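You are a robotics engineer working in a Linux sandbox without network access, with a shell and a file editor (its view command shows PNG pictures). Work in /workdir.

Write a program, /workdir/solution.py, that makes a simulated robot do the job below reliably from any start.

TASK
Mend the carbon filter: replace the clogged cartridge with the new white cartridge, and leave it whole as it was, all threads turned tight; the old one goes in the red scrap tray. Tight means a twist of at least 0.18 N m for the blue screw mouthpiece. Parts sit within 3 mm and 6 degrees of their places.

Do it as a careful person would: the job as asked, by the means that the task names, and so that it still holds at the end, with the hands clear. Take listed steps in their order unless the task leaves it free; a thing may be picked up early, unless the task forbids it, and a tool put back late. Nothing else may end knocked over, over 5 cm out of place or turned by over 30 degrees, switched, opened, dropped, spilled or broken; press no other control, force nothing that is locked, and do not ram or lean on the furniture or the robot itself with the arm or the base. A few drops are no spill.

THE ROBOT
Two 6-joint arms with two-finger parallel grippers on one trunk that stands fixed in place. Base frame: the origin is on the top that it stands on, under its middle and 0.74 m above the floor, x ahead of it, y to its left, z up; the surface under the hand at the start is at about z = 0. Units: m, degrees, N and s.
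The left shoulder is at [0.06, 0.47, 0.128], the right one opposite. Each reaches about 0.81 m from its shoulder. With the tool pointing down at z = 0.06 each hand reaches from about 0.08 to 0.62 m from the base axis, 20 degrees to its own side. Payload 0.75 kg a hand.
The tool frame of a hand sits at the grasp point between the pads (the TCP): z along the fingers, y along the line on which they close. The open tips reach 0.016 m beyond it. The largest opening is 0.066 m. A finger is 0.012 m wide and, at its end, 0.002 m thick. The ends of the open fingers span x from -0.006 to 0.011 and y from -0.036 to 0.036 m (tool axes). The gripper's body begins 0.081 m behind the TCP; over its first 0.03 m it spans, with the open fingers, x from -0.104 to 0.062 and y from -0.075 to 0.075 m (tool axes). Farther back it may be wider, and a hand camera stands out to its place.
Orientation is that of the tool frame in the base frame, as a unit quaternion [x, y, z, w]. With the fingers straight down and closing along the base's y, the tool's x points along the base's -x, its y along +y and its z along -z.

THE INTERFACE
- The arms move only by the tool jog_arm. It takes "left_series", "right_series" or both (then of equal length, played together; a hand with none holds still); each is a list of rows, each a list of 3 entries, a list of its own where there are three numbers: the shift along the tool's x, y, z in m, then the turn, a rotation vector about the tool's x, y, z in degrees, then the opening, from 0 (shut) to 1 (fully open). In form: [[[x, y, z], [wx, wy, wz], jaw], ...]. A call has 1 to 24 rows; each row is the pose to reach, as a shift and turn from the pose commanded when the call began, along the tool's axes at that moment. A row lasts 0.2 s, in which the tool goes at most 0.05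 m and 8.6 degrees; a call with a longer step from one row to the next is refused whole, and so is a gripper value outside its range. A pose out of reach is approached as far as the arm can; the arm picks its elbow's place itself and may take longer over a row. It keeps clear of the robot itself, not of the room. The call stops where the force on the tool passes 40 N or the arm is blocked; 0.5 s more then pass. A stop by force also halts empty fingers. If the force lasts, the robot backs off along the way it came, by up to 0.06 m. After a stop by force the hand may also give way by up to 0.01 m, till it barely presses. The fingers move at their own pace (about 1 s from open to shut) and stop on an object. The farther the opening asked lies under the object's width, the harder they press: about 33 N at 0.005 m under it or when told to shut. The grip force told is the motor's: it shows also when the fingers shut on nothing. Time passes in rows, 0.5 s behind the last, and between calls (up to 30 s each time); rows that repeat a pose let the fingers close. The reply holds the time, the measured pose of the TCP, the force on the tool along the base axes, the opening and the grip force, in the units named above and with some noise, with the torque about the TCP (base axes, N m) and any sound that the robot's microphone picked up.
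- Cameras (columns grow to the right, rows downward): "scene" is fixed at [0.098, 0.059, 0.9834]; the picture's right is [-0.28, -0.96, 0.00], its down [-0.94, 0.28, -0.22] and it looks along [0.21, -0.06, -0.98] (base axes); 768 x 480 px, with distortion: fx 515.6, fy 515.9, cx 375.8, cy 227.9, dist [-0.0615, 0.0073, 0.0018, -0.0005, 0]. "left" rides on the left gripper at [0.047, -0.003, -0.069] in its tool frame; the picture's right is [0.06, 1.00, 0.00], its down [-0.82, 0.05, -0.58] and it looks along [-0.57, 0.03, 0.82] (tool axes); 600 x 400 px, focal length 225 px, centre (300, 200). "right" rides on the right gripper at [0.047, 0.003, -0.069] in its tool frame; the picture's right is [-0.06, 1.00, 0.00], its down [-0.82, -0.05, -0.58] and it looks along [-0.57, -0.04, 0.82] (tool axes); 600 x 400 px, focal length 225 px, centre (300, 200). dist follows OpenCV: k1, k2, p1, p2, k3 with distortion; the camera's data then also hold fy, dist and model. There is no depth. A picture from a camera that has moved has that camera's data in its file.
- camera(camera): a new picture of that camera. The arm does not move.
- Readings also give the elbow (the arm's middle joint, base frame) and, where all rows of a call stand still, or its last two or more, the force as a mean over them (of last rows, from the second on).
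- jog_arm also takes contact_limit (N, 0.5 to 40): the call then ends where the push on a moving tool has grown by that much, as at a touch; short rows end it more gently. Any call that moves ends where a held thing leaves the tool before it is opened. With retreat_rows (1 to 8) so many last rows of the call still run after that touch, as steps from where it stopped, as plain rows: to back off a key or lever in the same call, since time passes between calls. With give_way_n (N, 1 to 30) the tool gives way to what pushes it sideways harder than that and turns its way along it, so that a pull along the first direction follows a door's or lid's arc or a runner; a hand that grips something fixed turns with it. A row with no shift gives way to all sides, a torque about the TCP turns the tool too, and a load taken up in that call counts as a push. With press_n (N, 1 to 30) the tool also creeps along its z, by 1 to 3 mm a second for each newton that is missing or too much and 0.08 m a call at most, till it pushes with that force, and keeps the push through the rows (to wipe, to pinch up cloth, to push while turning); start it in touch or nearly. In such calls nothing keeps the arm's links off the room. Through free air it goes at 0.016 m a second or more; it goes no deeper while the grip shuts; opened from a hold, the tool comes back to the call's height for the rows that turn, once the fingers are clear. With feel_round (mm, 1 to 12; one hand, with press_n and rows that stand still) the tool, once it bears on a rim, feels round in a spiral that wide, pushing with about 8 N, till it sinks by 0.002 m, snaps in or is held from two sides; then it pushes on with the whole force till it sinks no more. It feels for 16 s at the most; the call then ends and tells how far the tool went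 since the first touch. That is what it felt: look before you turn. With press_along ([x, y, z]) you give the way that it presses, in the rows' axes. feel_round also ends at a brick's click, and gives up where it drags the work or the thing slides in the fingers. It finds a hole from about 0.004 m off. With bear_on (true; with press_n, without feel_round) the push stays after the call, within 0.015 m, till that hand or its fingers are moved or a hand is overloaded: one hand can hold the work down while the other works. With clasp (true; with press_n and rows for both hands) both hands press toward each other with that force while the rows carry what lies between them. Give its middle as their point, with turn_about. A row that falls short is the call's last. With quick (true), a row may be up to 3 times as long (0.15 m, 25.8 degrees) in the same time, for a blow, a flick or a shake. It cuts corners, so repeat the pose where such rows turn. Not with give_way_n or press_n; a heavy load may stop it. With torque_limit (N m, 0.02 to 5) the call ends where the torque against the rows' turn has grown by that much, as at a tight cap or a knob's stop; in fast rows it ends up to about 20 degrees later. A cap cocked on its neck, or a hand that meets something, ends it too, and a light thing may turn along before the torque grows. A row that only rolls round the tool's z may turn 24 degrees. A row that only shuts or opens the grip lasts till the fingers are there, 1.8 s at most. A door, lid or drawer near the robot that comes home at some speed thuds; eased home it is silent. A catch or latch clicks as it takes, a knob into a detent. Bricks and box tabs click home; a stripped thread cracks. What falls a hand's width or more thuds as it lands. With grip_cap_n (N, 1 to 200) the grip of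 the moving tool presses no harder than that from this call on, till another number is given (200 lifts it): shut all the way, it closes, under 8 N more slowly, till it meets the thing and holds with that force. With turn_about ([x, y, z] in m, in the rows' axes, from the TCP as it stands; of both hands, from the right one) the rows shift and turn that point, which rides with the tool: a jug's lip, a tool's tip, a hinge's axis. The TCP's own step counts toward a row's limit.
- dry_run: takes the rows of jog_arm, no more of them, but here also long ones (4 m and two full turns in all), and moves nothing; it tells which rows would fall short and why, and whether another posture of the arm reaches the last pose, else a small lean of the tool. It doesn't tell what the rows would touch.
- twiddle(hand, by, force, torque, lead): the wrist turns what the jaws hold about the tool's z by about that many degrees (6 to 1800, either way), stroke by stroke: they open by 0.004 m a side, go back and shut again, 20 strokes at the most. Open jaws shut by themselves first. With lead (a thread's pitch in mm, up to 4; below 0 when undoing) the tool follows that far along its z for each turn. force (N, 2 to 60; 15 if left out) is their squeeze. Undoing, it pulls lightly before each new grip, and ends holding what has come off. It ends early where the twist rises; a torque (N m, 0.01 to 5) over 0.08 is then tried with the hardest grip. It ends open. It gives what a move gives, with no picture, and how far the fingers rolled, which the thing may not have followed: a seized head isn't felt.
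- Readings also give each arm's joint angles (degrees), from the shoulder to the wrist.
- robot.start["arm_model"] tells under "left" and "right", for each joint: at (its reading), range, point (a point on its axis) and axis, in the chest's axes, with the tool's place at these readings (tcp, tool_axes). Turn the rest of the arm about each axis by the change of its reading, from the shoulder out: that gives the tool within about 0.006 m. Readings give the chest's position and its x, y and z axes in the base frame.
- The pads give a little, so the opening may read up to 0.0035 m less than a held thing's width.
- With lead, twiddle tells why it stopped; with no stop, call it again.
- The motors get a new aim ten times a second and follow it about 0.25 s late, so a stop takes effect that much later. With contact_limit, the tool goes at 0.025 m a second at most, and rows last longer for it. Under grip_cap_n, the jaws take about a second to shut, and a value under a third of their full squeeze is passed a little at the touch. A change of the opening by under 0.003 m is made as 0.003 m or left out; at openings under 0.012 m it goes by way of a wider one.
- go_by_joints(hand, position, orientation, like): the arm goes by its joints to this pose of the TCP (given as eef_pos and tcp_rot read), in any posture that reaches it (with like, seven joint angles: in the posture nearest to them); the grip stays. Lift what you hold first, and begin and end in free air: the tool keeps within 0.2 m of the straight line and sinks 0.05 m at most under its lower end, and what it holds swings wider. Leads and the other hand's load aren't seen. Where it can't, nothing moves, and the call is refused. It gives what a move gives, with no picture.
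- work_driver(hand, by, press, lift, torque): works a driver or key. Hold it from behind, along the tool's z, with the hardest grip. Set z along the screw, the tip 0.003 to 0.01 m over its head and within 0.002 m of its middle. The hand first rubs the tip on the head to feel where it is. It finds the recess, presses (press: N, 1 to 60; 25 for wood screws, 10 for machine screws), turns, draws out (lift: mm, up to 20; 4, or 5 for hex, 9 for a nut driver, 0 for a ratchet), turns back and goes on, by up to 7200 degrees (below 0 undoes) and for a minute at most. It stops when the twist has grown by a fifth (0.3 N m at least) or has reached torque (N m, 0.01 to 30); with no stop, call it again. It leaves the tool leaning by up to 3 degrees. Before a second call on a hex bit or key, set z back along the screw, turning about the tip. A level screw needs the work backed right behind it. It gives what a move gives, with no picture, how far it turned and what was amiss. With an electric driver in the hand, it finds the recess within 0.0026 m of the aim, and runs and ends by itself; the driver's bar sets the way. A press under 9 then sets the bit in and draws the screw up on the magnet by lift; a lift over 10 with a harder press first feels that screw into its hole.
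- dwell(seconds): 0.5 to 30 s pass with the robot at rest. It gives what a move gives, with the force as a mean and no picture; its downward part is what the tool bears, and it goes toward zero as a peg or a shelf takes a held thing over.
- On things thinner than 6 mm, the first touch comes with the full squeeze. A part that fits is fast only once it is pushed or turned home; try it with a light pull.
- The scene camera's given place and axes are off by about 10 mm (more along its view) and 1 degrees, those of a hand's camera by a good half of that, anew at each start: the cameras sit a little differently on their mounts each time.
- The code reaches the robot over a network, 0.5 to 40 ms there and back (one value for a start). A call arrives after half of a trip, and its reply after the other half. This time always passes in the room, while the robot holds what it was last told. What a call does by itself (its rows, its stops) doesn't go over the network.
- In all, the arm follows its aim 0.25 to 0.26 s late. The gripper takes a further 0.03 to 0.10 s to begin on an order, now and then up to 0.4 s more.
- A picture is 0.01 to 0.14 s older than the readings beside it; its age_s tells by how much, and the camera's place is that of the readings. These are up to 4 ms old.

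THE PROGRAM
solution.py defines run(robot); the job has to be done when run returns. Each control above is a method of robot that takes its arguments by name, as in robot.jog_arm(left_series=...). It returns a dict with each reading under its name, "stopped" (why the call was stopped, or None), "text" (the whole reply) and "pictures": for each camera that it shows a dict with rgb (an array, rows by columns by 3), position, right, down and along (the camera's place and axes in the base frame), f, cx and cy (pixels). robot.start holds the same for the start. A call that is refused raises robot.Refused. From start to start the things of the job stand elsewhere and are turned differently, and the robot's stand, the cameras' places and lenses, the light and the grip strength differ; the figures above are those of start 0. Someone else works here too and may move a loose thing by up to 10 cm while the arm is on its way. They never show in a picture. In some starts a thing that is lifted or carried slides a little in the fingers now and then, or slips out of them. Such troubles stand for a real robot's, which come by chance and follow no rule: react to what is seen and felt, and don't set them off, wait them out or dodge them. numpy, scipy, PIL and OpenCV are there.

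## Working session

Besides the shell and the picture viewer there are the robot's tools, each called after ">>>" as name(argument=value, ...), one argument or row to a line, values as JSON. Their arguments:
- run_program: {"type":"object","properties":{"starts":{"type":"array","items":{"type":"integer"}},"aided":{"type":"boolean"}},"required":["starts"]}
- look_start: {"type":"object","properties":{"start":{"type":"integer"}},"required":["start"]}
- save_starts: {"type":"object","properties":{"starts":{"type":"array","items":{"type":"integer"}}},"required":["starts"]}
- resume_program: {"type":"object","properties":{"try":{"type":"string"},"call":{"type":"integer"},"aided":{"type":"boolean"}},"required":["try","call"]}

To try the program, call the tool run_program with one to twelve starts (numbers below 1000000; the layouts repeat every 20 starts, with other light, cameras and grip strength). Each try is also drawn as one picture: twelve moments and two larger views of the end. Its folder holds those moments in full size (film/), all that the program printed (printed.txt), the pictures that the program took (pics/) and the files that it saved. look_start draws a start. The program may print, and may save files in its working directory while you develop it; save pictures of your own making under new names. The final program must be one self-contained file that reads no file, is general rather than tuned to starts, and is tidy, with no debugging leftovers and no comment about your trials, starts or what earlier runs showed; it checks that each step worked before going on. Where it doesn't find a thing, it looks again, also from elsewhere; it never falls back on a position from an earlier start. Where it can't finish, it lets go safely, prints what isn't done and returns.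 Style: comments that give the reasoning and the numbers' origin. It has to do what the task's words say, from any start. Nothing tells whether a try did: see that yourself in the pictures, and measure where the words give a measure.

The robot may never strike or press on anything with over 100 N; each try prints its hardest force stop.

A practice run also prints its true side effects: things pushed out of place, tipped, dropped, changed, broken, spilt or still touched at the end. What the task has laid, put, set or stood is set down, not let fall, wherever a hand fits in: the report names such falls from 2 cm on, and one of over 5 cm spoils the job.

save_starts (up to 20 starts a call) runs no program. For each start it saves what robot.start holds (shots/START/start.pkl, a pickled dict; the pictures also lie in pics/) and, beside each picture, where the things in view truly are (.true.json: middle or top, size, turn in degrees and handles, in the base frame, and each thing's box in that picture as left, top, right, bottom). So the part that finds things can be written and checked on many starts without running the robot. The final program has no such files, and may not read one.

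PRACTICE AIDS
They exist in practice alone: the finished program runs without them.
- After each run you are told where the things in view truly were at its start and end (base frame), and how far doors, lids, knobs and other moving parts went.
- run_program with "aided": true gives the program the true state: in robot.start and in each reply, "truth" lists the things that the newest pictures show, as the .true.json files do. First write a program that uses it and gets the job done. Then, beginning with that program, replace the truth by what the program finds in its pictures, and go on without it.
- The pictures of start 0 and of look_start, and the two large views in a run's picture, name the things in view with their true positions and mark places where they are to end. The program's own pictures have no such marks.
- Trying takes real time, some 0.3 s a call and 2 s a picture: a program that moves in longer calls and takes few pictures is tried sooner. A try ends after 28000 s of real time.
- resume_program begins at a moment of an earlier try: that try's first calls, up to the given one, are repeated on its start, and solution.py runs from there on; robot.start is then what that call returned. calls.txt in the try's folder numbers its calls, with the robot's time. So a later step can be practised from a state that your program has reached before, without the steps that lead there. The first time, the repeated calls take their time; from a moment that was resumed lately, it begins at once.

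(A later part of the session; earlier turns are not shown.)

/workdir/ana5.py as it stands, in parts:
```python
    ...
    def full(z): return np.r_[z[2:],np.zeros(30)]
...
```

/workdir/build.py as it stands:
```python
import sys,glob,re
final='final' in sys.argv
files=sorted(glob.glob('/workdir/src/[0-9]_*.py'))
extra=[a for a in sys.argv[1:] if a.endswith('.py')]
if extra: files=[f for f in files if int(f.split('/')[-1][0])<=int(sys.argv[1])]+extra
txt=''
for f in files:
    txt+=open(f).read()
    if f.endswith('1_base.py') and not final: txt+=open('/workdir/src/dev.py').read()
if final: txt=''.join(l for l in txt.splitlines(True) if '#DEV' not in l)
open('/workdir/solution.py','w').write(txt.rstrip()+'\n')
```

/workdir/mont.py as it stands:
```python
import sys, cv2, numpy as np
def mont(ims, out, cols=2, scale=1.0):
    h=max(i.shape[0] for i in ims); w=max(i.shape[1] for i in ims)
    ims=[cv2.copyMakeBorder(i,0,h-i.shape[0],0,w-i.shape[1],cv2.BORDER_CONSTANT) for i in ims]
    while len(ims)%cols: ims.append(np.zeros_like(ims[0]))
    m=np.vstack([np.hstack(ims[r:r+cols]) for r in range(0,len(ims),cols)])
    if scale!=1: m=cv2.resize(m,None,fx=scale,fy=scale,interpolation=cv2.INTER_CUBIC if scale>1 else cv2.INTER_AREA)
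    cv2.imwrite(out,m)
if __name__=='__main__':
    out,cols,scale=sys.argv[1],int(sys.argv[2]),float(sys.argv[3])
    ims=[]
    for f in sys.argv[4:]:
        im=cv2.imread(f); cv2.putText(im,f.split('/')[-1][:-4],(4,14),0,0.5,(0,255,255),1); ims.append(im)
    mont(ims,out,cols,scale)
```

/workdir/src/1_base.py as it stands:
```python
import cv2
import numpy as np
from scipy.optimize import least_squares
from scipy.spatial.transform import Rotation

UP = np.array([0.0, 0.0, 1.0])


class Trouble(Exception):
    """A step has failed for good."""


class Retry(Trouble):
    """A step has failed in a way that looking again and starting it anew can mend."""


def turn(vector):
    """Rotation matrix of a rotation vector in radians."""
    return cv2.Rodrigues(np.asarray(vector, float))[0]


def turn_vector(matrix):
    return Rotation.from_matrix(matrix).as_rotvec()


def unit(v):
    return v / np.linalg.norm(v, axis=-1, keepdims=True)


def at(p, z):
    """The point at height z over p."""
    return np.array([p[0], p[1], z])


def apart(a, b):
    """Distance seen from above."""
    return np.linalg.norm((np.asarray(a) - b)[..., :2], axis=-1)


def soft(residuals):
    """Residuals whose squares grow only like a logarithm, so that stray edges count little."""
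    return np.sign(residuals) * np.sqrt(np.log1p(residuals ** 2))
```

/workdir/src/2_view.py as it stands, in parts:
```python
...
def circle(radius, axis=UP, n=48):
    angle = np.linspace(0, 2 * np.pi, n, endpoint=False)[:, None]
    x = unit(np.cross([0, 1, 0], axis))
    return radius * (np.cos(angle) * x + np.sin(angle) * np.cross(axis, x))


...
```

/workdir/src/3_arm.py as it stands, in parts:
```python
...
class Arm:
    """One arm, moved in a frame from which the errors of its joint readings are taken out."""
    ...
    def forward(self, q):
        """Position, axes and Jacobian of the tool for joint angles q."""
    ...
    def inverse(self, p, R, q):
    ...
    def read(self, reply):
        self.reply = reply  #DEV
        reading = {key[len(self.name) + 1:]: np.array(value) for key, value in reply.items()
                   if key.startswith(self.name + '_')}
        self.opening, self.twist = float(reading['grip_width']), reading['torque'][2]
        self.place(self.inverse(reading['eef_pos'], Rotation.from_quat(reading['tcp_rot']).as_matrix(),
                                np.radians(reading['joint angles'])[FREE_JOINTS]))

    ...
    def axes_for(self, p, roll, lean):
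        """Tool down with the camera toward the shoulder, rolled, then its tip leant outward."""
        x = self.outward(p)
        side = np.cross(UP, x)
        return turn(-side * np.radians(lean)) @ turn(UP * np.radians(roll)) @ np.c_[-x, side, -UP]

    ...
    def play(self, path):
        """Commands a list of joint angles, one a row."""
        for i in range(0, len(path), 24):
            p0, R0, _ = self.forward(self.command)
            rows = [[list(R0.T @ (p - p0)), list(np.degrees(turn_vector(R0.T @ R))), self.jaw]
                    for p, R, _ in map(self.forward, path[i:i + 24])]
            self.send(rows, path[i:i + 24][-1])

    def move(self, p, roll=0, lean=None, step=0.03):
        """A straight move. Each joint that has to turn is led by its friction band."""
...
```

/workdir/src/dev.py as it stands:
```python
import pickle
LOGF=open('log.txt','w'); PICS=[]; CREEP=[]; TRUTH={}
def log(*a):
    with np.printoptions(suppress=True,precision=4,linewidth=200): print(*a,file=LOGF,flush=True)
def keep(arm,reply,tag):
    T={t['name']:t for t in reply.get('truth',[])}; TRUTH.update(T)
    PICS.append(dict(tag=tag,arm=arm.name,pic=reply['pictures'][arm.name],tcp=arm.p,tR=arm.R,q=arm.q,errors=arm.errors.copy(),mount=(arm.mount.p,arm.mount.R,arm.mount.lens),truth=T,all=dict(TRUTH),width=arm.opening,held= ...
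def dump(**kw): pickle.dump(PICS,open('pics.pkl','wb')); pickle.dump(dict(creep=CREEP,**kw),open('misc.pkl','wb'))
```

>>> run_program(
  starts=[4,6],
)

```text
start 4: the program ran to its end; ended at 385 s after 538 calls; force stops 0; side effects: none; picture: runs/013_start4/film.png
truly, at the start (base frame, m): white cartridge middle [0.25, -0.306, 0.031], turned 14.0 degrees; glass filter dome middle [0.305, -0.048, 0.065], turned -90.0 degrees; blue screw mouthpiece middle [0.305, -0.048, 0.121], turned -90.0 degrees; scrap top [0.265, 0.187, 0.015], turned -90.0 degrees; steel filter foot middle [0.316, -0.048, 0.064], turned -90.0 degrees; red scrap tray middle [0.265, 0.187, 0.02], turned -90.0 degrees; green work board middle [0.415, -0.048, 0.006], turned -90.0 degrees; filter leaflet middle [0.572, -0.048, 0.144], turned -90.0 degrees
truly, at the end (base frame, m): white cartridge middle [0.25, -0.306, 0.031], turned 14.0 degrees; glass filter dome middle [0.305, -0.048, 0.065], turned -90.0 degrees; blue screw mouthpiece middle [0.305, -0.048, 0.121], turned -90.0 degrees; scrap top [0.265, 0.187, 0.015], turned -90.0 degrees; steel filter foot middle [0.316, -0.048, 0.064], turned -90.0 degrees; green work board middle [0.415, -0.048, 0.006], turned -90.0 degrees; red scrap tray middle [0.265, 0.187, 0.02], turned -90.0 degrees; filter leaflet middle [0.572, -0.048, 0.144], turned -90.0 degrees

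start 6: the program ran to its end; ended at 404 s after 538 calls; force stops 0; side effects: none; picture: runs/013_start6/film.png
truly, at the start (base frame, m): white cartridge middle [0.242, -0.232, 0.031], turned -81.0 degrees; glass filter dome middle [0.305, -0.048, 0.065], turned -90.0 degrees; blue screw mouthpiece middle [0.305, -0.048, 0.121], turned -90.0 degrees; scrap top [0.265, 0.187, 0.015], turned -90.0 degrees; red scrap tray middle [0.265, 0.187, 0.02], turned -90.0 degrees; steel filter foot middle [0.316, -0.048, 0.064], turned -90.0 degrees; green work board middle [0.415, -0.048, 0.006], turned -90.0 degrees; filter leaflet middle [0.572, -0.048, 0.144], turned -90.0 degrees
truly, at the end (base frame, m): white cartridge middle [0.242, -0.232, 0.031], turned -81.0 degrees; glass filter dome middle [0.305, -0.048, 0.065], turned -90.0 degrees; blue screw mouthpiece middle [0.305, -0.048, 0.121], turned -90.0 degrees; scrap top [0.265, 0.187, 0.015], turned -90.0 degrees; steel filter foot middle [0.316, -0.048, 0.064], turned -90.0 degrees; green work board middle [0.415, -0.048, 0.006], turned -90.0 degrees; filter leaflet middle [0.572, -0.048, 0.144], turned -90.0 degrees; red scrap tray middle [0.265, 0.187, 0.02], turned -90.0 degrees
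```

```bash
cd /workdir && cat > t2.py <<'E'
import pickle,numpy as np,cv2,sys
from mont import mont
def plot(series,title,W=450,H=300):
    im=np.full((H,W,3),255,np.uint8); X=np.concatenate([s[0] for s in series]); Y=np.concatenate([s[1] for s in series])
    x0,x1,y0,y1=X.min(),X.max()+1e-9,min(Y.min(),0),max(Y.max(),0)+1e-9
    f=lambda x,y:np.c_[10+(x-x0)/(x1-x0)*(W-20),H-10-(y-y0)/(y1-y0)*(H-40)].astype(np.int32)
    cv2.polylines(im,[f(np.array([x0,x1]),np.zeros(2))],False,(200,200,200))
    for (x,y),c in zip(series,[(255,0,0),(0,0,255),(0,150,0),(0,0,0),(200,0,200),(0,160,200)]):
        cv2.polylines(im,[f(x,y)],False,c)
        for p in f(x,y): cv2.circle(im,tuple(p),2,c,-1)
    cv2.putText(im,f'{title} x[{x0:.2f},{x1:.2f}] y[{y0:.2f},{y1:.2f}]',(5,15),0,.45,(0,0,0)); return im
if __name__=='__main__':
  ims=[]
  np.set_printoptions(suppress=True,precision=2,linewidth=200)
  for run in ('013_start4','013_start6'):
    D=pickle.load(open(f'runs/{run}/id.pkl','rb'))
    tag=np.array([d[0] for d in D]); t=np.array([d[1] for d in D]); qc=np.degrees([d[2] for d in D]); q=np.degrees([d[3] for d in D]); tau=np.array([d[5].T@d[4] for d in D])
    for i in range(9): print(tag[i],t[i],qc[i]-q[i],tau[i])
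    for j in (1,2,3,0):
        m=tag==f'ramp{j}'; k=np.polyfit((qc-q)[m,j],tau[m,j],1); print(j,k,np.std(np.polyval(k,(qc-q)[m,j])-tau[m,j]))
        ims.append(plot([(t[m],qc[m,j]-q[m,j][0]),(t[m],q[m,j]-q[m,j][0]),(t[m],tau[m,j]/k[0])],f'j{j}'))
    m=np.array([x.startswith('creep') for x in tag])
    for j in (1,2,3,0): ims.append(plot([(t[m],qc[m,j]-q[m,j][0]),(t[m],q[m,j]-q[m,j][0])],f'creep j{j}'))
  mont(ims,'v/m.png',4)
E
python3 t2.py
```

```text
start 0.0 [-0.03  0.03 -0.03 -0.02  0.05 -0.15] [-0.04  0.   -0.12  0.01 -0.04 -0.  ]
start 2.5 [-0.01  0.04 -0.05 -0.03  0.06 -0.14] [ 0.12 -0.09 -0.1   0.02  0.07  0.02]
moved 6.0 [ 0.34  0.83 -1.16  0.16 -0.15 -3.64] [ 0.   -1.3  -3.52  0.03 -2.61 -0.07]
rest 10.9 [ 0.17  0.19 -1.23  0.08 -0.28 -3.55] [ 0.31 -0.37 -3.81  0.17 -3.35 -0.06]
rest 15.9 [ 0.23  0.37 -1.36  0.09 -0.29 -3.54] [ 0.19  0.11 -2.75  0.11 -2.61 -0.02]
rest 20.8 [ 0.26  0.53 -1.43  0.13 -0.32 -3.55] [ 0.14  0.24 -2.09  0.07 -2.1  -0.02]
rest 25.7 [ 0.29  0.67 -1.53  0.12 -0.3  -3.53] [ 0.1   0.1  -2.04  0.05 -1.9  -0.04]
rest 30.7 [ 0.29  0.72 -1.51  0.12 -0.32 -3.59] [ 0.06  0.1  -1.88  0.07 -1.75 -0.04]
rest 35.6 [ 0.34  0.78 -1.4   0.13 -0.44 -3.55] [ 0.03  0.19 -1.47 -0.   -1.45 -0.01]
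1 [-0.54  0.94] 0.8607939144948922
2 [-2.53 -3.44] 2.0696757139459803
3 [-0.34  0.04] 0.0519160510143546
0 [-1.54  0.64] 0.12712656988811627
start 0.0 [ 0.04  0.01 -0.02 -0.1  -0.04 -0.04] [ 0.08 -0.09 -0.38  0.06 -0.23  0.02]
start 2.6 [ 0.03 -0.01  0.03 -0.1  -0.07 -0.05] [-0.03  0.17  0.54 -0.01  0.21 -0.02]
moved 6.4 [ 0.21 -0.45  0.64  0.15 -0.38 -0.28] [-0.56  0.38  1.89 -0.13  1.28  0.13]
rest 11.4 [-0.01 -0.09  0.54  0.11 -0.41 -0.01] [-0.01  1.61  4.26  0.08  2.92 -0.03]
rest 16.4 [-0.02 -0.18  0.69  0.13 -0.46 -0.02] [ 0.    0.73  2.88  0.1   2.11 -0.01]
rest 21.4 [-0.02 -0.23  0.78  0.14 -0.49 -0.02] [-0.09  0.19  1.89  0.07  1.54 -0.01]
rest 26.4 [ 0.02 -0.27  0.78  0.16 -0.44  0.02] [ 0.01 -0.39  1.09  0.07  1.06 -0.04]
rest 31.4 [ 0.02 -0.31  0.83  0.17 -0.46  0.02] [-0.06 -0.65  0.58  0.06  0.74 -0.02]
rest 36.4 [ 0.02 -0.34  0.84  0.18 -0.48  0.02] [-0.06 -0.95 -0.18  0.04  0.19 -0.02]
1 [-0.63 -0.84] 1.3935225023313214
2 [-0.66  1.06] 2.2595650478898452
3 [-0.32  0.03] 0.0833785927930237
0 [-3.07  0.04] 0.20649861750110934
```

View /workdir/v/m.png

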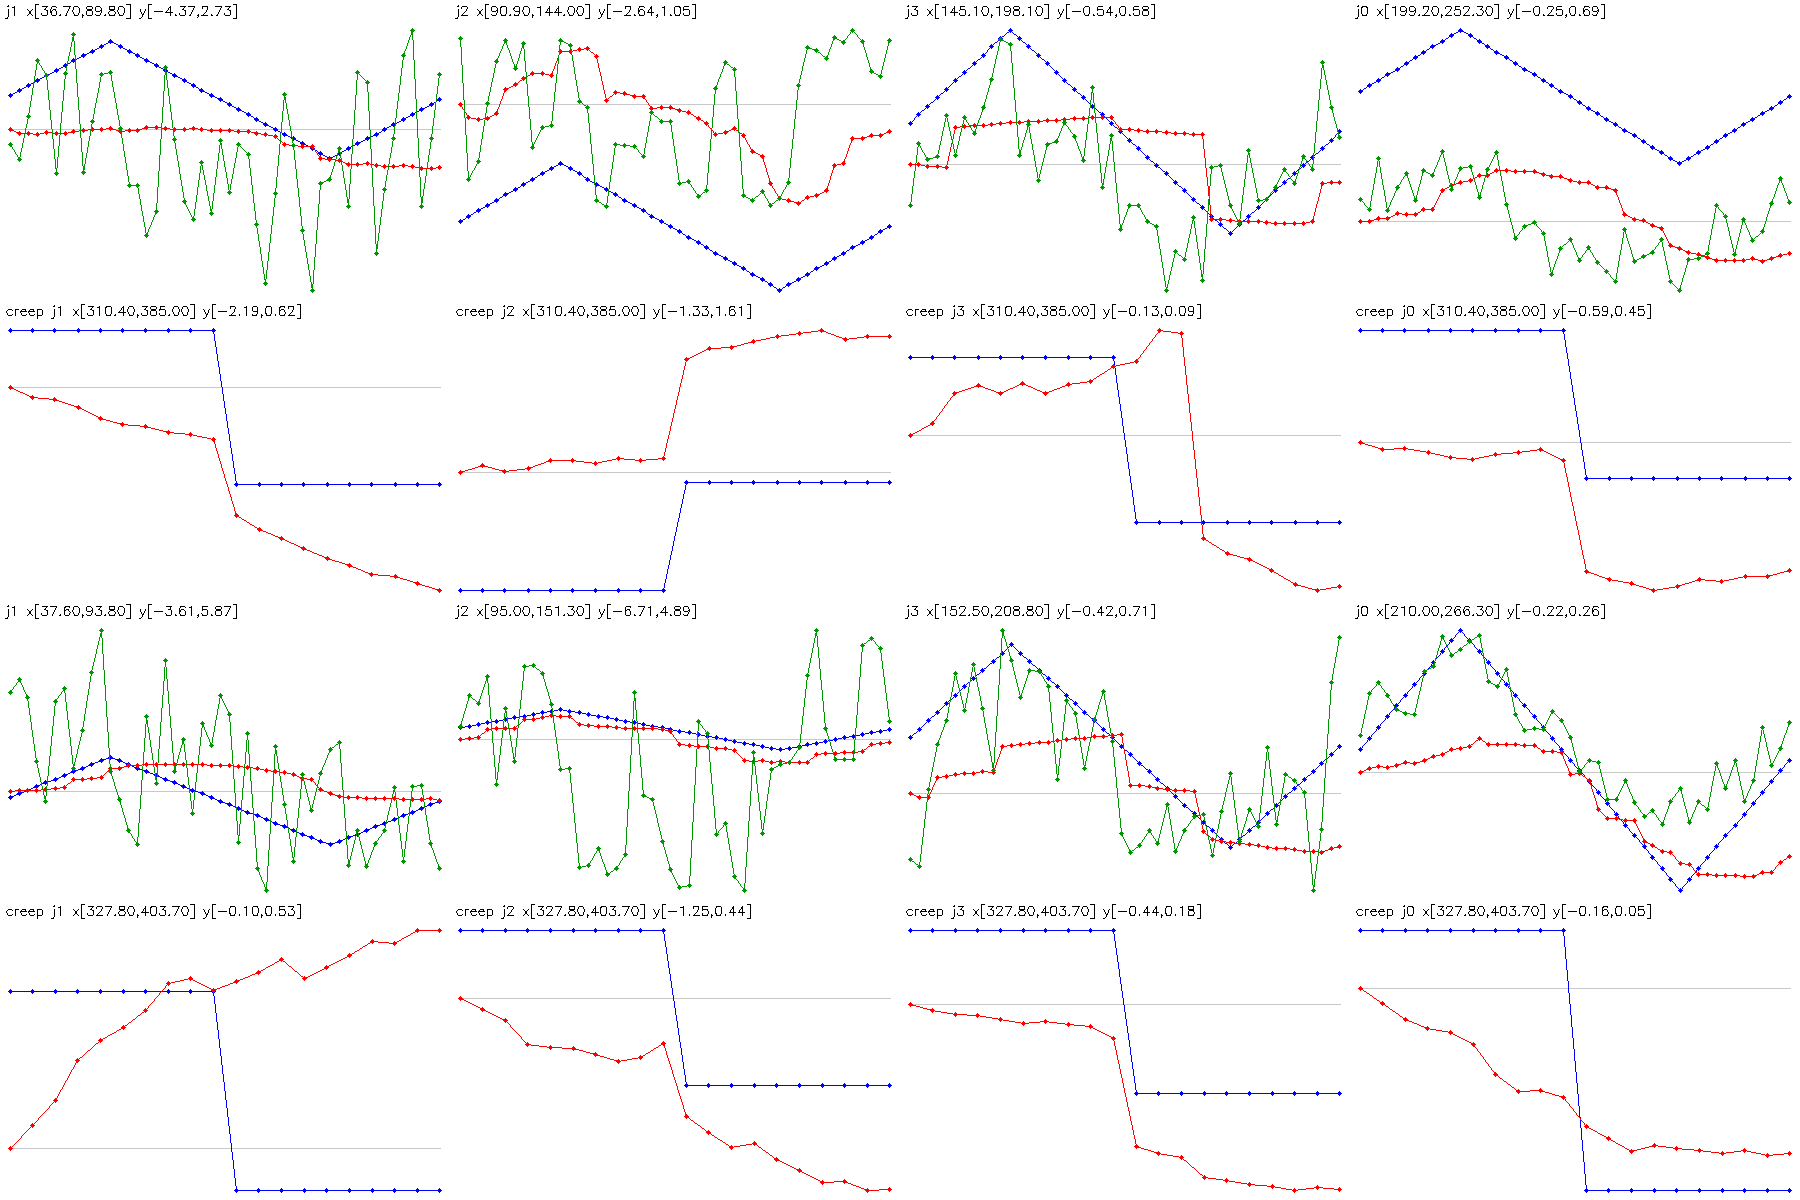

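```bash
cd /workdir && cat > src/ident.py <<'E'
def run(robot):
    A=Arm(robot,'right'); B=Arm(robot,'left')
    B.move(np.array([.42,.35,.3]),0,0)
    def rec(tag):
        r=A.reply; p,R,_=A.forward(A.command)
        log(tag,r['time'],((p-A.p)*1000).round(1),np.degrees(turn_vector(R@A.R.T)).round(2),np.degrees(A.command-A.q).round(2),r.get('right_mean force'),[l for l in r['text'].split('\n') if not l.startswith(('left','right','chest','time'))])
    def plain(p,roll):
        q0=A.command; g=q0.copy(); g[5]=np.radians(roll)*A.roll_sign; q1=A.inverse(np.array(p),A.axes_for(np.array(p),roll,0),g)
        n=20; A.play([q0+(q1-q0)*k/n for k in range(1,n+1)]+[q1]*2); rec(f'to {p} {roll}')
        for i in range(2): A.read(robot.dwell(seconds=30)); rec('   ')
    rec('start'); A.read(robot.dwell(seconds=30)); rec('   ')
    plain([.305,-.048,.2],0); plain([.305,-.048,.3],0); plain([.305,-.048,.2],0); plain([.3,-.2,.2],0); plain([.3,-.2,.1],0); plain([.305,-.048,.2],0); plain([.305,-.048,.2],100);plain([.305,-.048,.2],0)
E
python3 build.py 3 src/ident.py
```

```text
(no output)
```

>>> run_program(
  starts=[4,6],
)

```text
start 4: the program ran to its end; ended at 562 s after 27 calls; force stops 0; side effects: none; picture: runs/014_start4/film.png
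truly, at the start (base frame, m): white cartridge middle [0.25, -0.306, 0.031], turned 14.0 degrees; glass filter dome middle [0.305, -0.048, 0.065], turned -90.0 degrees; blue screw mouthpiece middle [0.305, -0.048, 0.121], turned -90.0 degrees; scrap top [0.265, 0.187, 0.015], turned -90.0 degrees; steel filter foot middle [0.316, -0.048, 0.064], turned -90.0 degrees; red scrap tray middle [0.265, 0.187, 0.02], turned -90.0 degrees; green work board middle [0.415, -0.048, 0.006], turned -90.0 degrees; filter leaflet middle [0.572, -0.048, 0.144], turned -90.0 degrees
truly, at the end (base frame, m): white cartridge middle [0.25, -0.306, 0.031], turned 14.0 degrees; glass filter dome middle [0.305, -0.048, 0.065], turned -90.0 degrees; blue screw mouthpiece middle [0.305, -0.048, 0.121], turned -90.0 degrees; scrap top [0.265, 0.187, 0.015], turned -90.0 degrees; steel filter foot middle [0.316, -0.048, 0.064], turned -90.0 degrees; green work board middle [0.415, -0.048, 0.006], turned -90.0 degrees; filter leaflet middle [0.572, -0.048, 0.144], turned -90.0 degrees; red scrap tray middle [0.265, 0.187, 0.02], turned -90.0 degrees

start 6: the program ran to its end; ended at 562 s after 27 calls; force stops 0; side effects: none; picture: runs/014_start6/film.png
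truly, at the start (base frame, m): white cartridge middle [0.242, -0.232, 0.031], turned -81.0 degrees; glass filter dome middle [0.305, -0.048, 0.065], turned -90.0 degrees; blue screw mouthpiece middle [0.305, -0.048, 0.121], turned -90.0 degrees; scrap top [0.265, 0.187, 0.015], turned -90.0 degrees; red scrap tray middle [0.265, 0.187, 0.02], turned -90.0 degrees; steel filter foot middle [0.316, -0.048, 0.064], turned -90.0 degrees; green work board middle [0.415, -0.048, 0.006], turned -90.0 degrees; filter leaflet middle [0.572, -0.048, 0.144], turned -90.0 degrees
truly, at the end (base frame, m): white cartridge middle [0.242, -0.232, 0.031], turned -81.0 degrees; glass filter dome middle [0.305, -0.048, 0.065], turned -90.0 degrees; blue screw mouthpiece middle [0.305, -0.048, 0.121], turned -90.0 degrees; scrap top [0.265, 0.187, 0.015], turned -90.0 degrees; steel filter foot middle [0.316, -0.048, 0.064], turned -90.0 degrees; green work board middle [0.415, -0.048, 0.006], turned -90.0 degrees; filter leaflet middle [0.572, -0.048, 0.144], turned -90.0 degrees; red scrap tray middle [0.265, 0.187, 0.02], turned -90.0 degrees
```

```bash
cd /workdir && cat runs/014_start4/log.txt runs/014_start6/log.txt | cut -c1-220
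```

```text
start 0.0 [0. 0. 0.] [0. 0. 0.] [0. 0. 0. 0. 0. 0.] None []
    34.4 [-0.5  0.3  0. ] [-0.11  0.    0.11] [ 0.14  0.04 -0.05 -0.08  0.1  -0.  ] [-0.05, 0.23, 0.23] []
to [0.305, -0.048, 0.2] 0 39.3 [ 0.1  2.6 -1.8] [ 0.21 -0.14  0.62] [ 0.15  0.32 -0.17 -0.02 -0.4  -0.47] [-7.4, -13.34, -5.31] []
    69.8 [-0.7  0.2 -0.2] [0.1  0.06 0.52] [ 0.04 -0.1   0.21  0.1  -0.16 -0.47] [-3.26, -5.88, -1.19] []
    100.3 [-0.6 -0.1  1.3] [ 0.31 -0.08  0.37] [ 0.02 -0.35  0.32  0.08 -0.29 -0.34] [-1.1, -1.88, -0.04] []
to [0.305, -0.048, 0.3] 0 105.2 [-0.3  0.6 -2.6] [-0.06  0.1   0.52] [ 0.04 -0.77  2.05  0.07 -1.18 -0.44] [-5.26, -8.69, -4.4] []
    135.7 [-0.8 -0.7  0.9] [ 0.31 -0.08  0.37] [ 0.   -1.33  2.32  0.1  -1.3  -0.31] [-0.59, -1.11, 0.82] []
    166.2 [-0.8 -1.   1.7] [ 0.37 -0.18  0.37] [ 0.01 -1.43  2.32  0.03 -1.3  -0.34] [-0.66, -1.07, -0.09] []
to [0.305, -0.048, 0.2] 0 171.2 [-1.5 -2.6 13.7] [ 1.79 -0.82  0.11] [-0.08 -2.24  1.05  0.19 -0.77 -0.17] [10.15, 17.59, 4.45] []
    201.7 [-0.7 -1.6  9. ] [ 1.21 -0.49  0.11] [-0.1  -1.4   0.57  0.18 -0.46 -0.19] [5.96, 10.3, 2.05] []
    232.2 [-0.5 -1.3  5.5] [ 0.94 -0.25  0.11] [-0.13 -1.07  0.7   0.25 -0.57 -0.21] [2.43, 4.18, 0.46] []
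to [0.3, -0.2, 0.2] 0 237.1 [-0.2 -2.4  6.2] [ 0.69 -0.7  -0.31] [-0.19 -1.12  0.17 -0.06 -0.03  0.13] [7.33, 9.57, 3.02] []
    267.6 [ 0.3 -0.6  3.9] [ 0.23 -0.52 -0.06] [ 0.03 -0.46 -0.19 -0.24  0.13  0.11] [4.18, 5.11, 0.52] []
    298.1 [ 0.6 -0.3  2.1] [ 0.14 -0.31 -0.06] [-0.02 -0.21 -0.15 -0.14  0.05  0.05] [1.72, 1.99, -0.27] []
to [0.3, -0.2, 0.1] 0 303.1 [-0.1 -1.6 -5.6] [-0.7   0.44 -0.06] [-0.08  0.69  0.25 -0.15 -0.13  0.04] [0.06, 0.62, 4.59] []
    333.6 [ 0.4 -0.8 -2.2] [-0.41  0.07  0.05] [-0.01  0.32  0.04 -0.24 -0.01  0.04] [-1.06, -1.09, 2.12] []
    364.1 [ 0.4 -0.6 -0.9] [-0.26  0.01  0.05] [-0.02  0.16 -0.02 -0.18  0.06  0.  ] [-0.84, -0.93, 0.69] []
to [0.305, -0.048, 0.2] 0 369.0 [-1.5  1.8 -2.5] [-0.06  0.1   0.37] [ 0.24  0.23  0.11  0.06 -0.24 -0.12] [-7.69, -13.65, -6.06] []
    399.5 [-0.9 -0.   0.3] [0.14 0.21 0.01] [-0.01 -0.12  0.14  0.26 -0.04  0.  ] [-1.9, -3.74, -0.4] []
    430.0 [-0.7 -0.3  1.5] [0.24 0.27 0.01] [-0.09 -0.18  0.01  0.36  0.1  -0.07] [-0.3, -0.78, 0.37] []
to [0.305, -0.048, 0.2] 100 434.9 [-1.2 -0.3  1.3] [0.29 0.3  0.59] [-0.06 -0.28  0.21  0.4  -0.03 -0.61] [3.71, 6.46, 4.13] []
    465.4 [-1.3 -0.4  2.4] [0.25 0.07 0.25] [ 0.03 -0.36  0.12  0.19  0.06 -0.2 ] [0.81, 1.6, 1.26] []
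    495.9 [-1.3 -0.5  2.4] [0.15 0.21 0.14] [-0.   -0.24 -0.06  0.26  0.28 -0.11] [-0.04, 0.12, 0.11] []
to [0.305, -0.048, 0.2] 0 500.9 [-0.1  0.2  2.1] [ 0.47 -0.13 -0.4 ] [-0.03 -0.34  0.15  0.13 -0.28  0.38] [0.31, 1.35, 1.38] []
    531.4 [-0.5  0.   2.7] [ 0.21 -0.14 -0.4 ] [ 0.06 -0.23 -0.15 -0.01  0.12  0.46] [0.44, 0.81, 0.78] []
    561.9 [-0.6 -0.1  2.7] [ 0.21 -0.14 -0.4 ] [ 0.06 -0.26 -0.09 -0.01  0.1   0.46] [0.01, 0.04, 0.13] []
start 0.0 [0. 0. 0.] [0. 0. 0.] [0. 0. 0. 0. 0. 0.] None []
    34.0 [ 0.1 -0.   0. ] [ 0.11 -0.11  0.  ] [-0.   -0.1   0.14 -0.01 -0.19 -0.01] [-0.43, -0.58, -0.39] []
to [0.305, -0.048, 0.2] 0 39.0 [ 0.2  0.4 -3.3] [-0.01  0.26  0.51] [-0.08  0.15  0.39  0.22 -0.4  -0.57] [-7.48, -13.45, -5.49] []
    69.5 [-0.1 -0.7 -1.5] [0.14 0.21 0.35] [-0.14 -0.23  0.67  0.26 -0.45 -0.46] [-3.09, -5.54, -1.61] []
    100.1 [-0.2 -0.8  0.3] [0.3  0.17 0.25] [-0.15 -0.36  0.53  0.3  -0.34 -0.37] [-1.0, -1.78, -0.19] []
to [0.305, -0.048, 0.3] 0 105.0 [ 0.7 -0.5  0.7] [0.3  0.17 0.35] [-0.22 -0.18  0.19  0.35 -0.17 -0.39] [-1.15, -2.2, -0.18] []
    135.6 [ 0.2 -0.7  2.5] [0.51 0.03 0.35] [-0.17 -0.36  0.11  0.33 -0.18 -0.35] [1.03, 2.02, 1.98] []
    166.1 [ 0.1 -0.7  2.6] [0.51 0.03 0.35] [-0.16 -0.35  0.07  0.33 -0.15 -0.34] [0.05, 0.05, 0.1] []
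to [0.305, -0.048, 0.2] 0 171.1 [-1.7 -2.8 13.2] [ 1.78 -0.56  0.25] [-0.15 -2.2   1.07  0.4  -0.7  -0.37] [10.12, 17.74, 4.7] []
    201.6 [-0.5 -2.   8.2] [ 1.19 -0.24  0.1 ] [-0.23 -1.36  0.65  0.39 -0.45 -0.28] [5.59, 9.48, 1.73] []
    232.2 [-0.3 -1.7  5.1] [ 0.88 -0.15  0.1 ] [-0.19 -1.06  0.75  0.31 -0.54 -0.26] [2.09, 3.6, 0.19] []
to [0.3, -0.2, 0.2] 0 237.1 [-0.4 -2.4  5.2] [ 0.89 -0.86 -0.18] [-0.18 -1.29  0.57 -0.05 -0.51  0.01] [7.23, 9.1, 3.4] []
    267.7 [-0.  -0.7  3.3] [ 0.49 -0.53 -0.07] [-0.03 -0.63  0.13 -0.07 -0.22  0.04] [4.54, 5.41, 0.84] []
    298.2 [ 0.1 -0.4  1.2] [ 0.35 -0.22  0.03] [-0.09 -0.33  0.17  0.07 -0.25 -0.13] [1.8, 2.04, -0.21] []
to [0.3, -0.2, 0.1] 0 303.1 [-0.6 -1.5 -5.7] [-0.55  0.38  0.03] [-0.04  0.56  0.44 -0.09 -0.34 -0.04] [0.64, 0.53, 4.65] []
    333.7 [-0.1 -0.3 -2.4] [-0.2   0.16  0.03] [-0.01  0.29  0.12 -0.01 -0.15 -0.04] [-0.94, -1.12, 2.21] []
    364.2 [-0.1 -0.4 -1.2] [-0.05  0.1   0.03] [-0.06  0.09  0.13  0.05 -0.12 -0.11] [-0.86, -0.98, 0.7] []
to [0.305, -0.048, 0.2] 0 369.2 [-0.5  2.  -2.5] [-0.07  0.36  0.35] [ 0.06  0.53 -0.39  0.27  0.1  -0.26] [-7.67, -14.22, -6.55] []
    399.7 [-0.2  0.7 -0.1] [0.1  0.06 0.25] [ 0.02  0.08 -0.11  0.1  -0.03 -0.22] [-2.51, -4.57, -0.93] []
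    430.3 [-0.4  0.6  0.8] [0.26 0.01 0.25] [ 0.02 -0.09 -0.01  0.14 -0.12 -0.22] [-0.47, -0.8, 0.17] []
to [0.305, -0.048, 0.2] 100 435.2 [ 0.1  0.  -1.1] [-0.    0.    0.35] [-0.01 -0.02  0.24  0.   -0.22 -0.36] [-5.33, -8.65, -3.82] []
    465.8 [-0.5 -0.3  0.7] [ 0.21 -0.15  0.35] [ 0.05 -0.35  0.43 -0.03 -0.34 -0.31] [-1.34, -1.97, -0.19] []
    496.3 [-0.6 -0.2  1.1] [ 0.21 -0.15  0.35] [ 0.06 -0.33  0.32 -0.03 -0.25 -0.29] [-0.49, -0.73, 0.01] []
to [0.305, -0.048, 0.2] 0 501.2 [-1.  -0.4  3.7] [ 0.26  0.01 -0.  ] [ 0.02 -0.32 -0.19  0.14  0.3   0.04] [4.66, 6.73, 4.02] []
    531.8 [ 0.1 -0.7  3.5] [ 0.26  0.01 -0.  ] [-0.11 -0.25 -0.27  0.14  0.3  -0.09] [1.79, 2.8, 1.15] []
    562.3 [ 0.  -0.9  2.7] [ 0.1   0.06 -0.  ] [-0.09 -0.18 -0.22  0.1   0.35 -0.08] [-0.24, -0.55, -0.51] []
```

```bash
cd /workdir && cat > t3.py <<'E'
from t2 import *
np.set_printoptions(suppress=True,precision=2,linewidth=200)
ims=[]
for run in ('013_start4','013_start6'):
    D=pickle.load(open(f'runs/{run}/id.pkl','rb'))
    tag=np.array([d[0] for d in D]); t=np.array([d[1] for d in D]); qc=np.degrees([d[2] for d in D]); q=np.degrees([d[3] for d in D])
    def tq(d):
        J=d[5]; z=J[3:,5]*np.sign(-J[5,5]); Jw=J[:3]+np.cross(J[3:].T,-.2*z).T
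        return Jw.T@d[4][:3]
    tau=np.array([tq(d) for d in D])
    for j in (1,2,0):
        m=np.arange(len(t))>2; k=np.polyfit((qc-q)[m,j],tau[m,j],1); print(j,k,-k[1]/k[0],np.std(np.polyval(k,(qc-q)[m,j])-tau[m,j]))
        ims.append(plot([((qc-q)[m,j],tau[m,j])],f'j{j} tau vs lead'))
    ims.append(plot([(t[2:],(qc-q)[2:,1]),(t[2:],-tau[2:,1]/2.5),(t[2:],q[2:,1]-q[2,1])],f'j1'))
    F=np.array([d[4] for d in D]); print(np.linalg.lstsq(F[2:,:3],F[2:,3:],rcond=None)[0])
mont(ims,'v/m.png',4)
E
python3 t3.py
```

```text
1 [-2.    3.24] 1.6233903178997564 0.29099155278701766
2 [-0.38 -0.57] -1.4981500270463928 0.681051683282024
0 [-0.97  0.41] 0.4247157199521141 0.16050145688744522
[[ 0.02  0.01  0.03]
 [-0.   -0.01 -0.01]
 [-0.06  0.03 -0.  ]]
1 [-2.19 -1.47] -0.6703181790722093 0.425040297807726
2 [-0.22  0.04] 0.16999401951336657 0.8442291142628644
0 [-1.42 -0.06] -0.04567895339771524 0.1600091634499808
[[ 0.14 -0.01 -0.02]
 [-0.11  0.01  0.02]
 [ 0.01  0.01 -0.01]]
```

View /workdir/v/m.png

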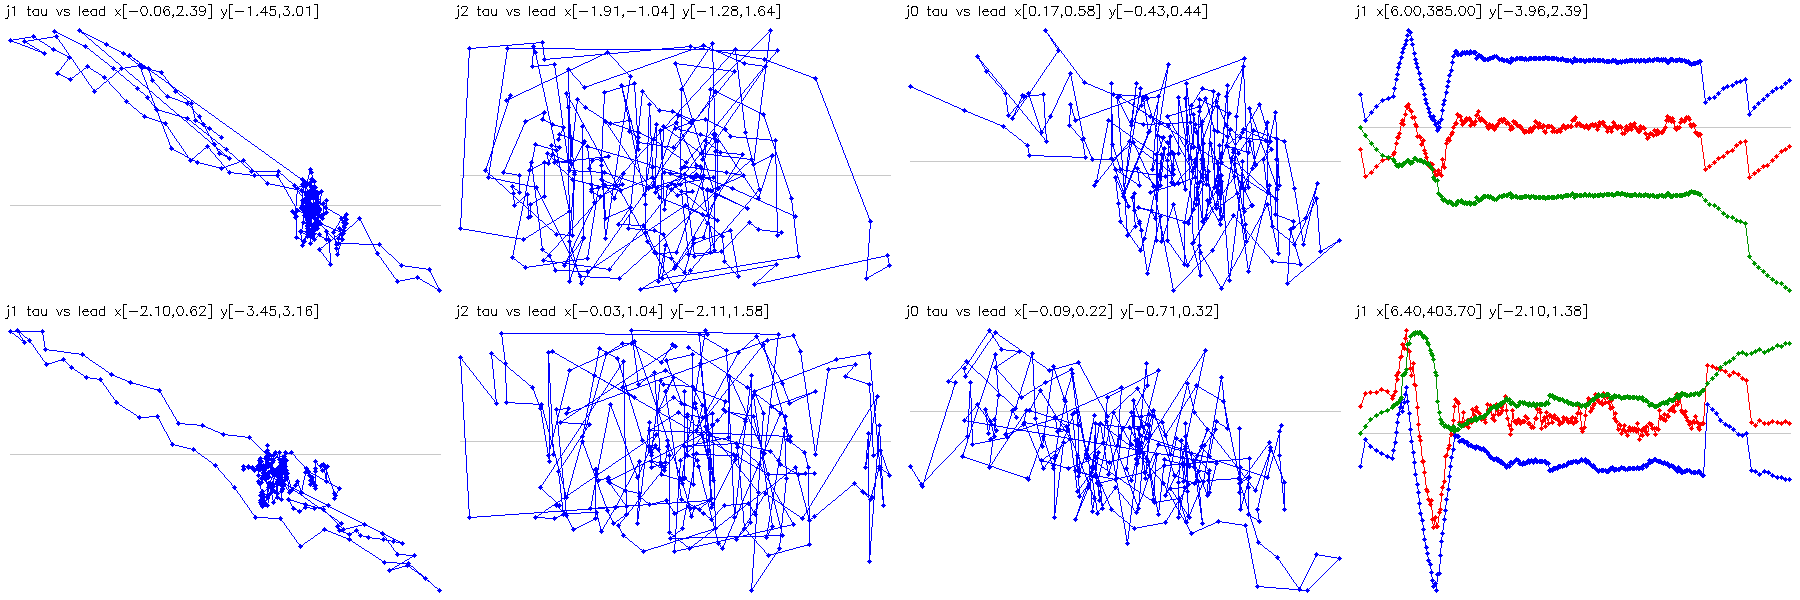

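```bash
cd /workdir && ls runs/012_start0/film | tail -3; python3 - <<'E'
import cv2,glob,numpy as np
from mont import mont
ims=[cv2.imread(sorted(glob.glob('runs/012_start0/film/*'))[11])]
ims=[cv2.resize(ims[0],(512,320))]
for i in (1,3,5,7,9,11,13,15,16,17,19): ims.append(cv2.resize(cv2.imread(glob.glob(f'shots/{i}/pics/*scene.png')[0]),(512,320)))
mont(ims,'v/m.png',4)
E
```

```text
09_35s.png
10_35s.png
11_39s.png
```

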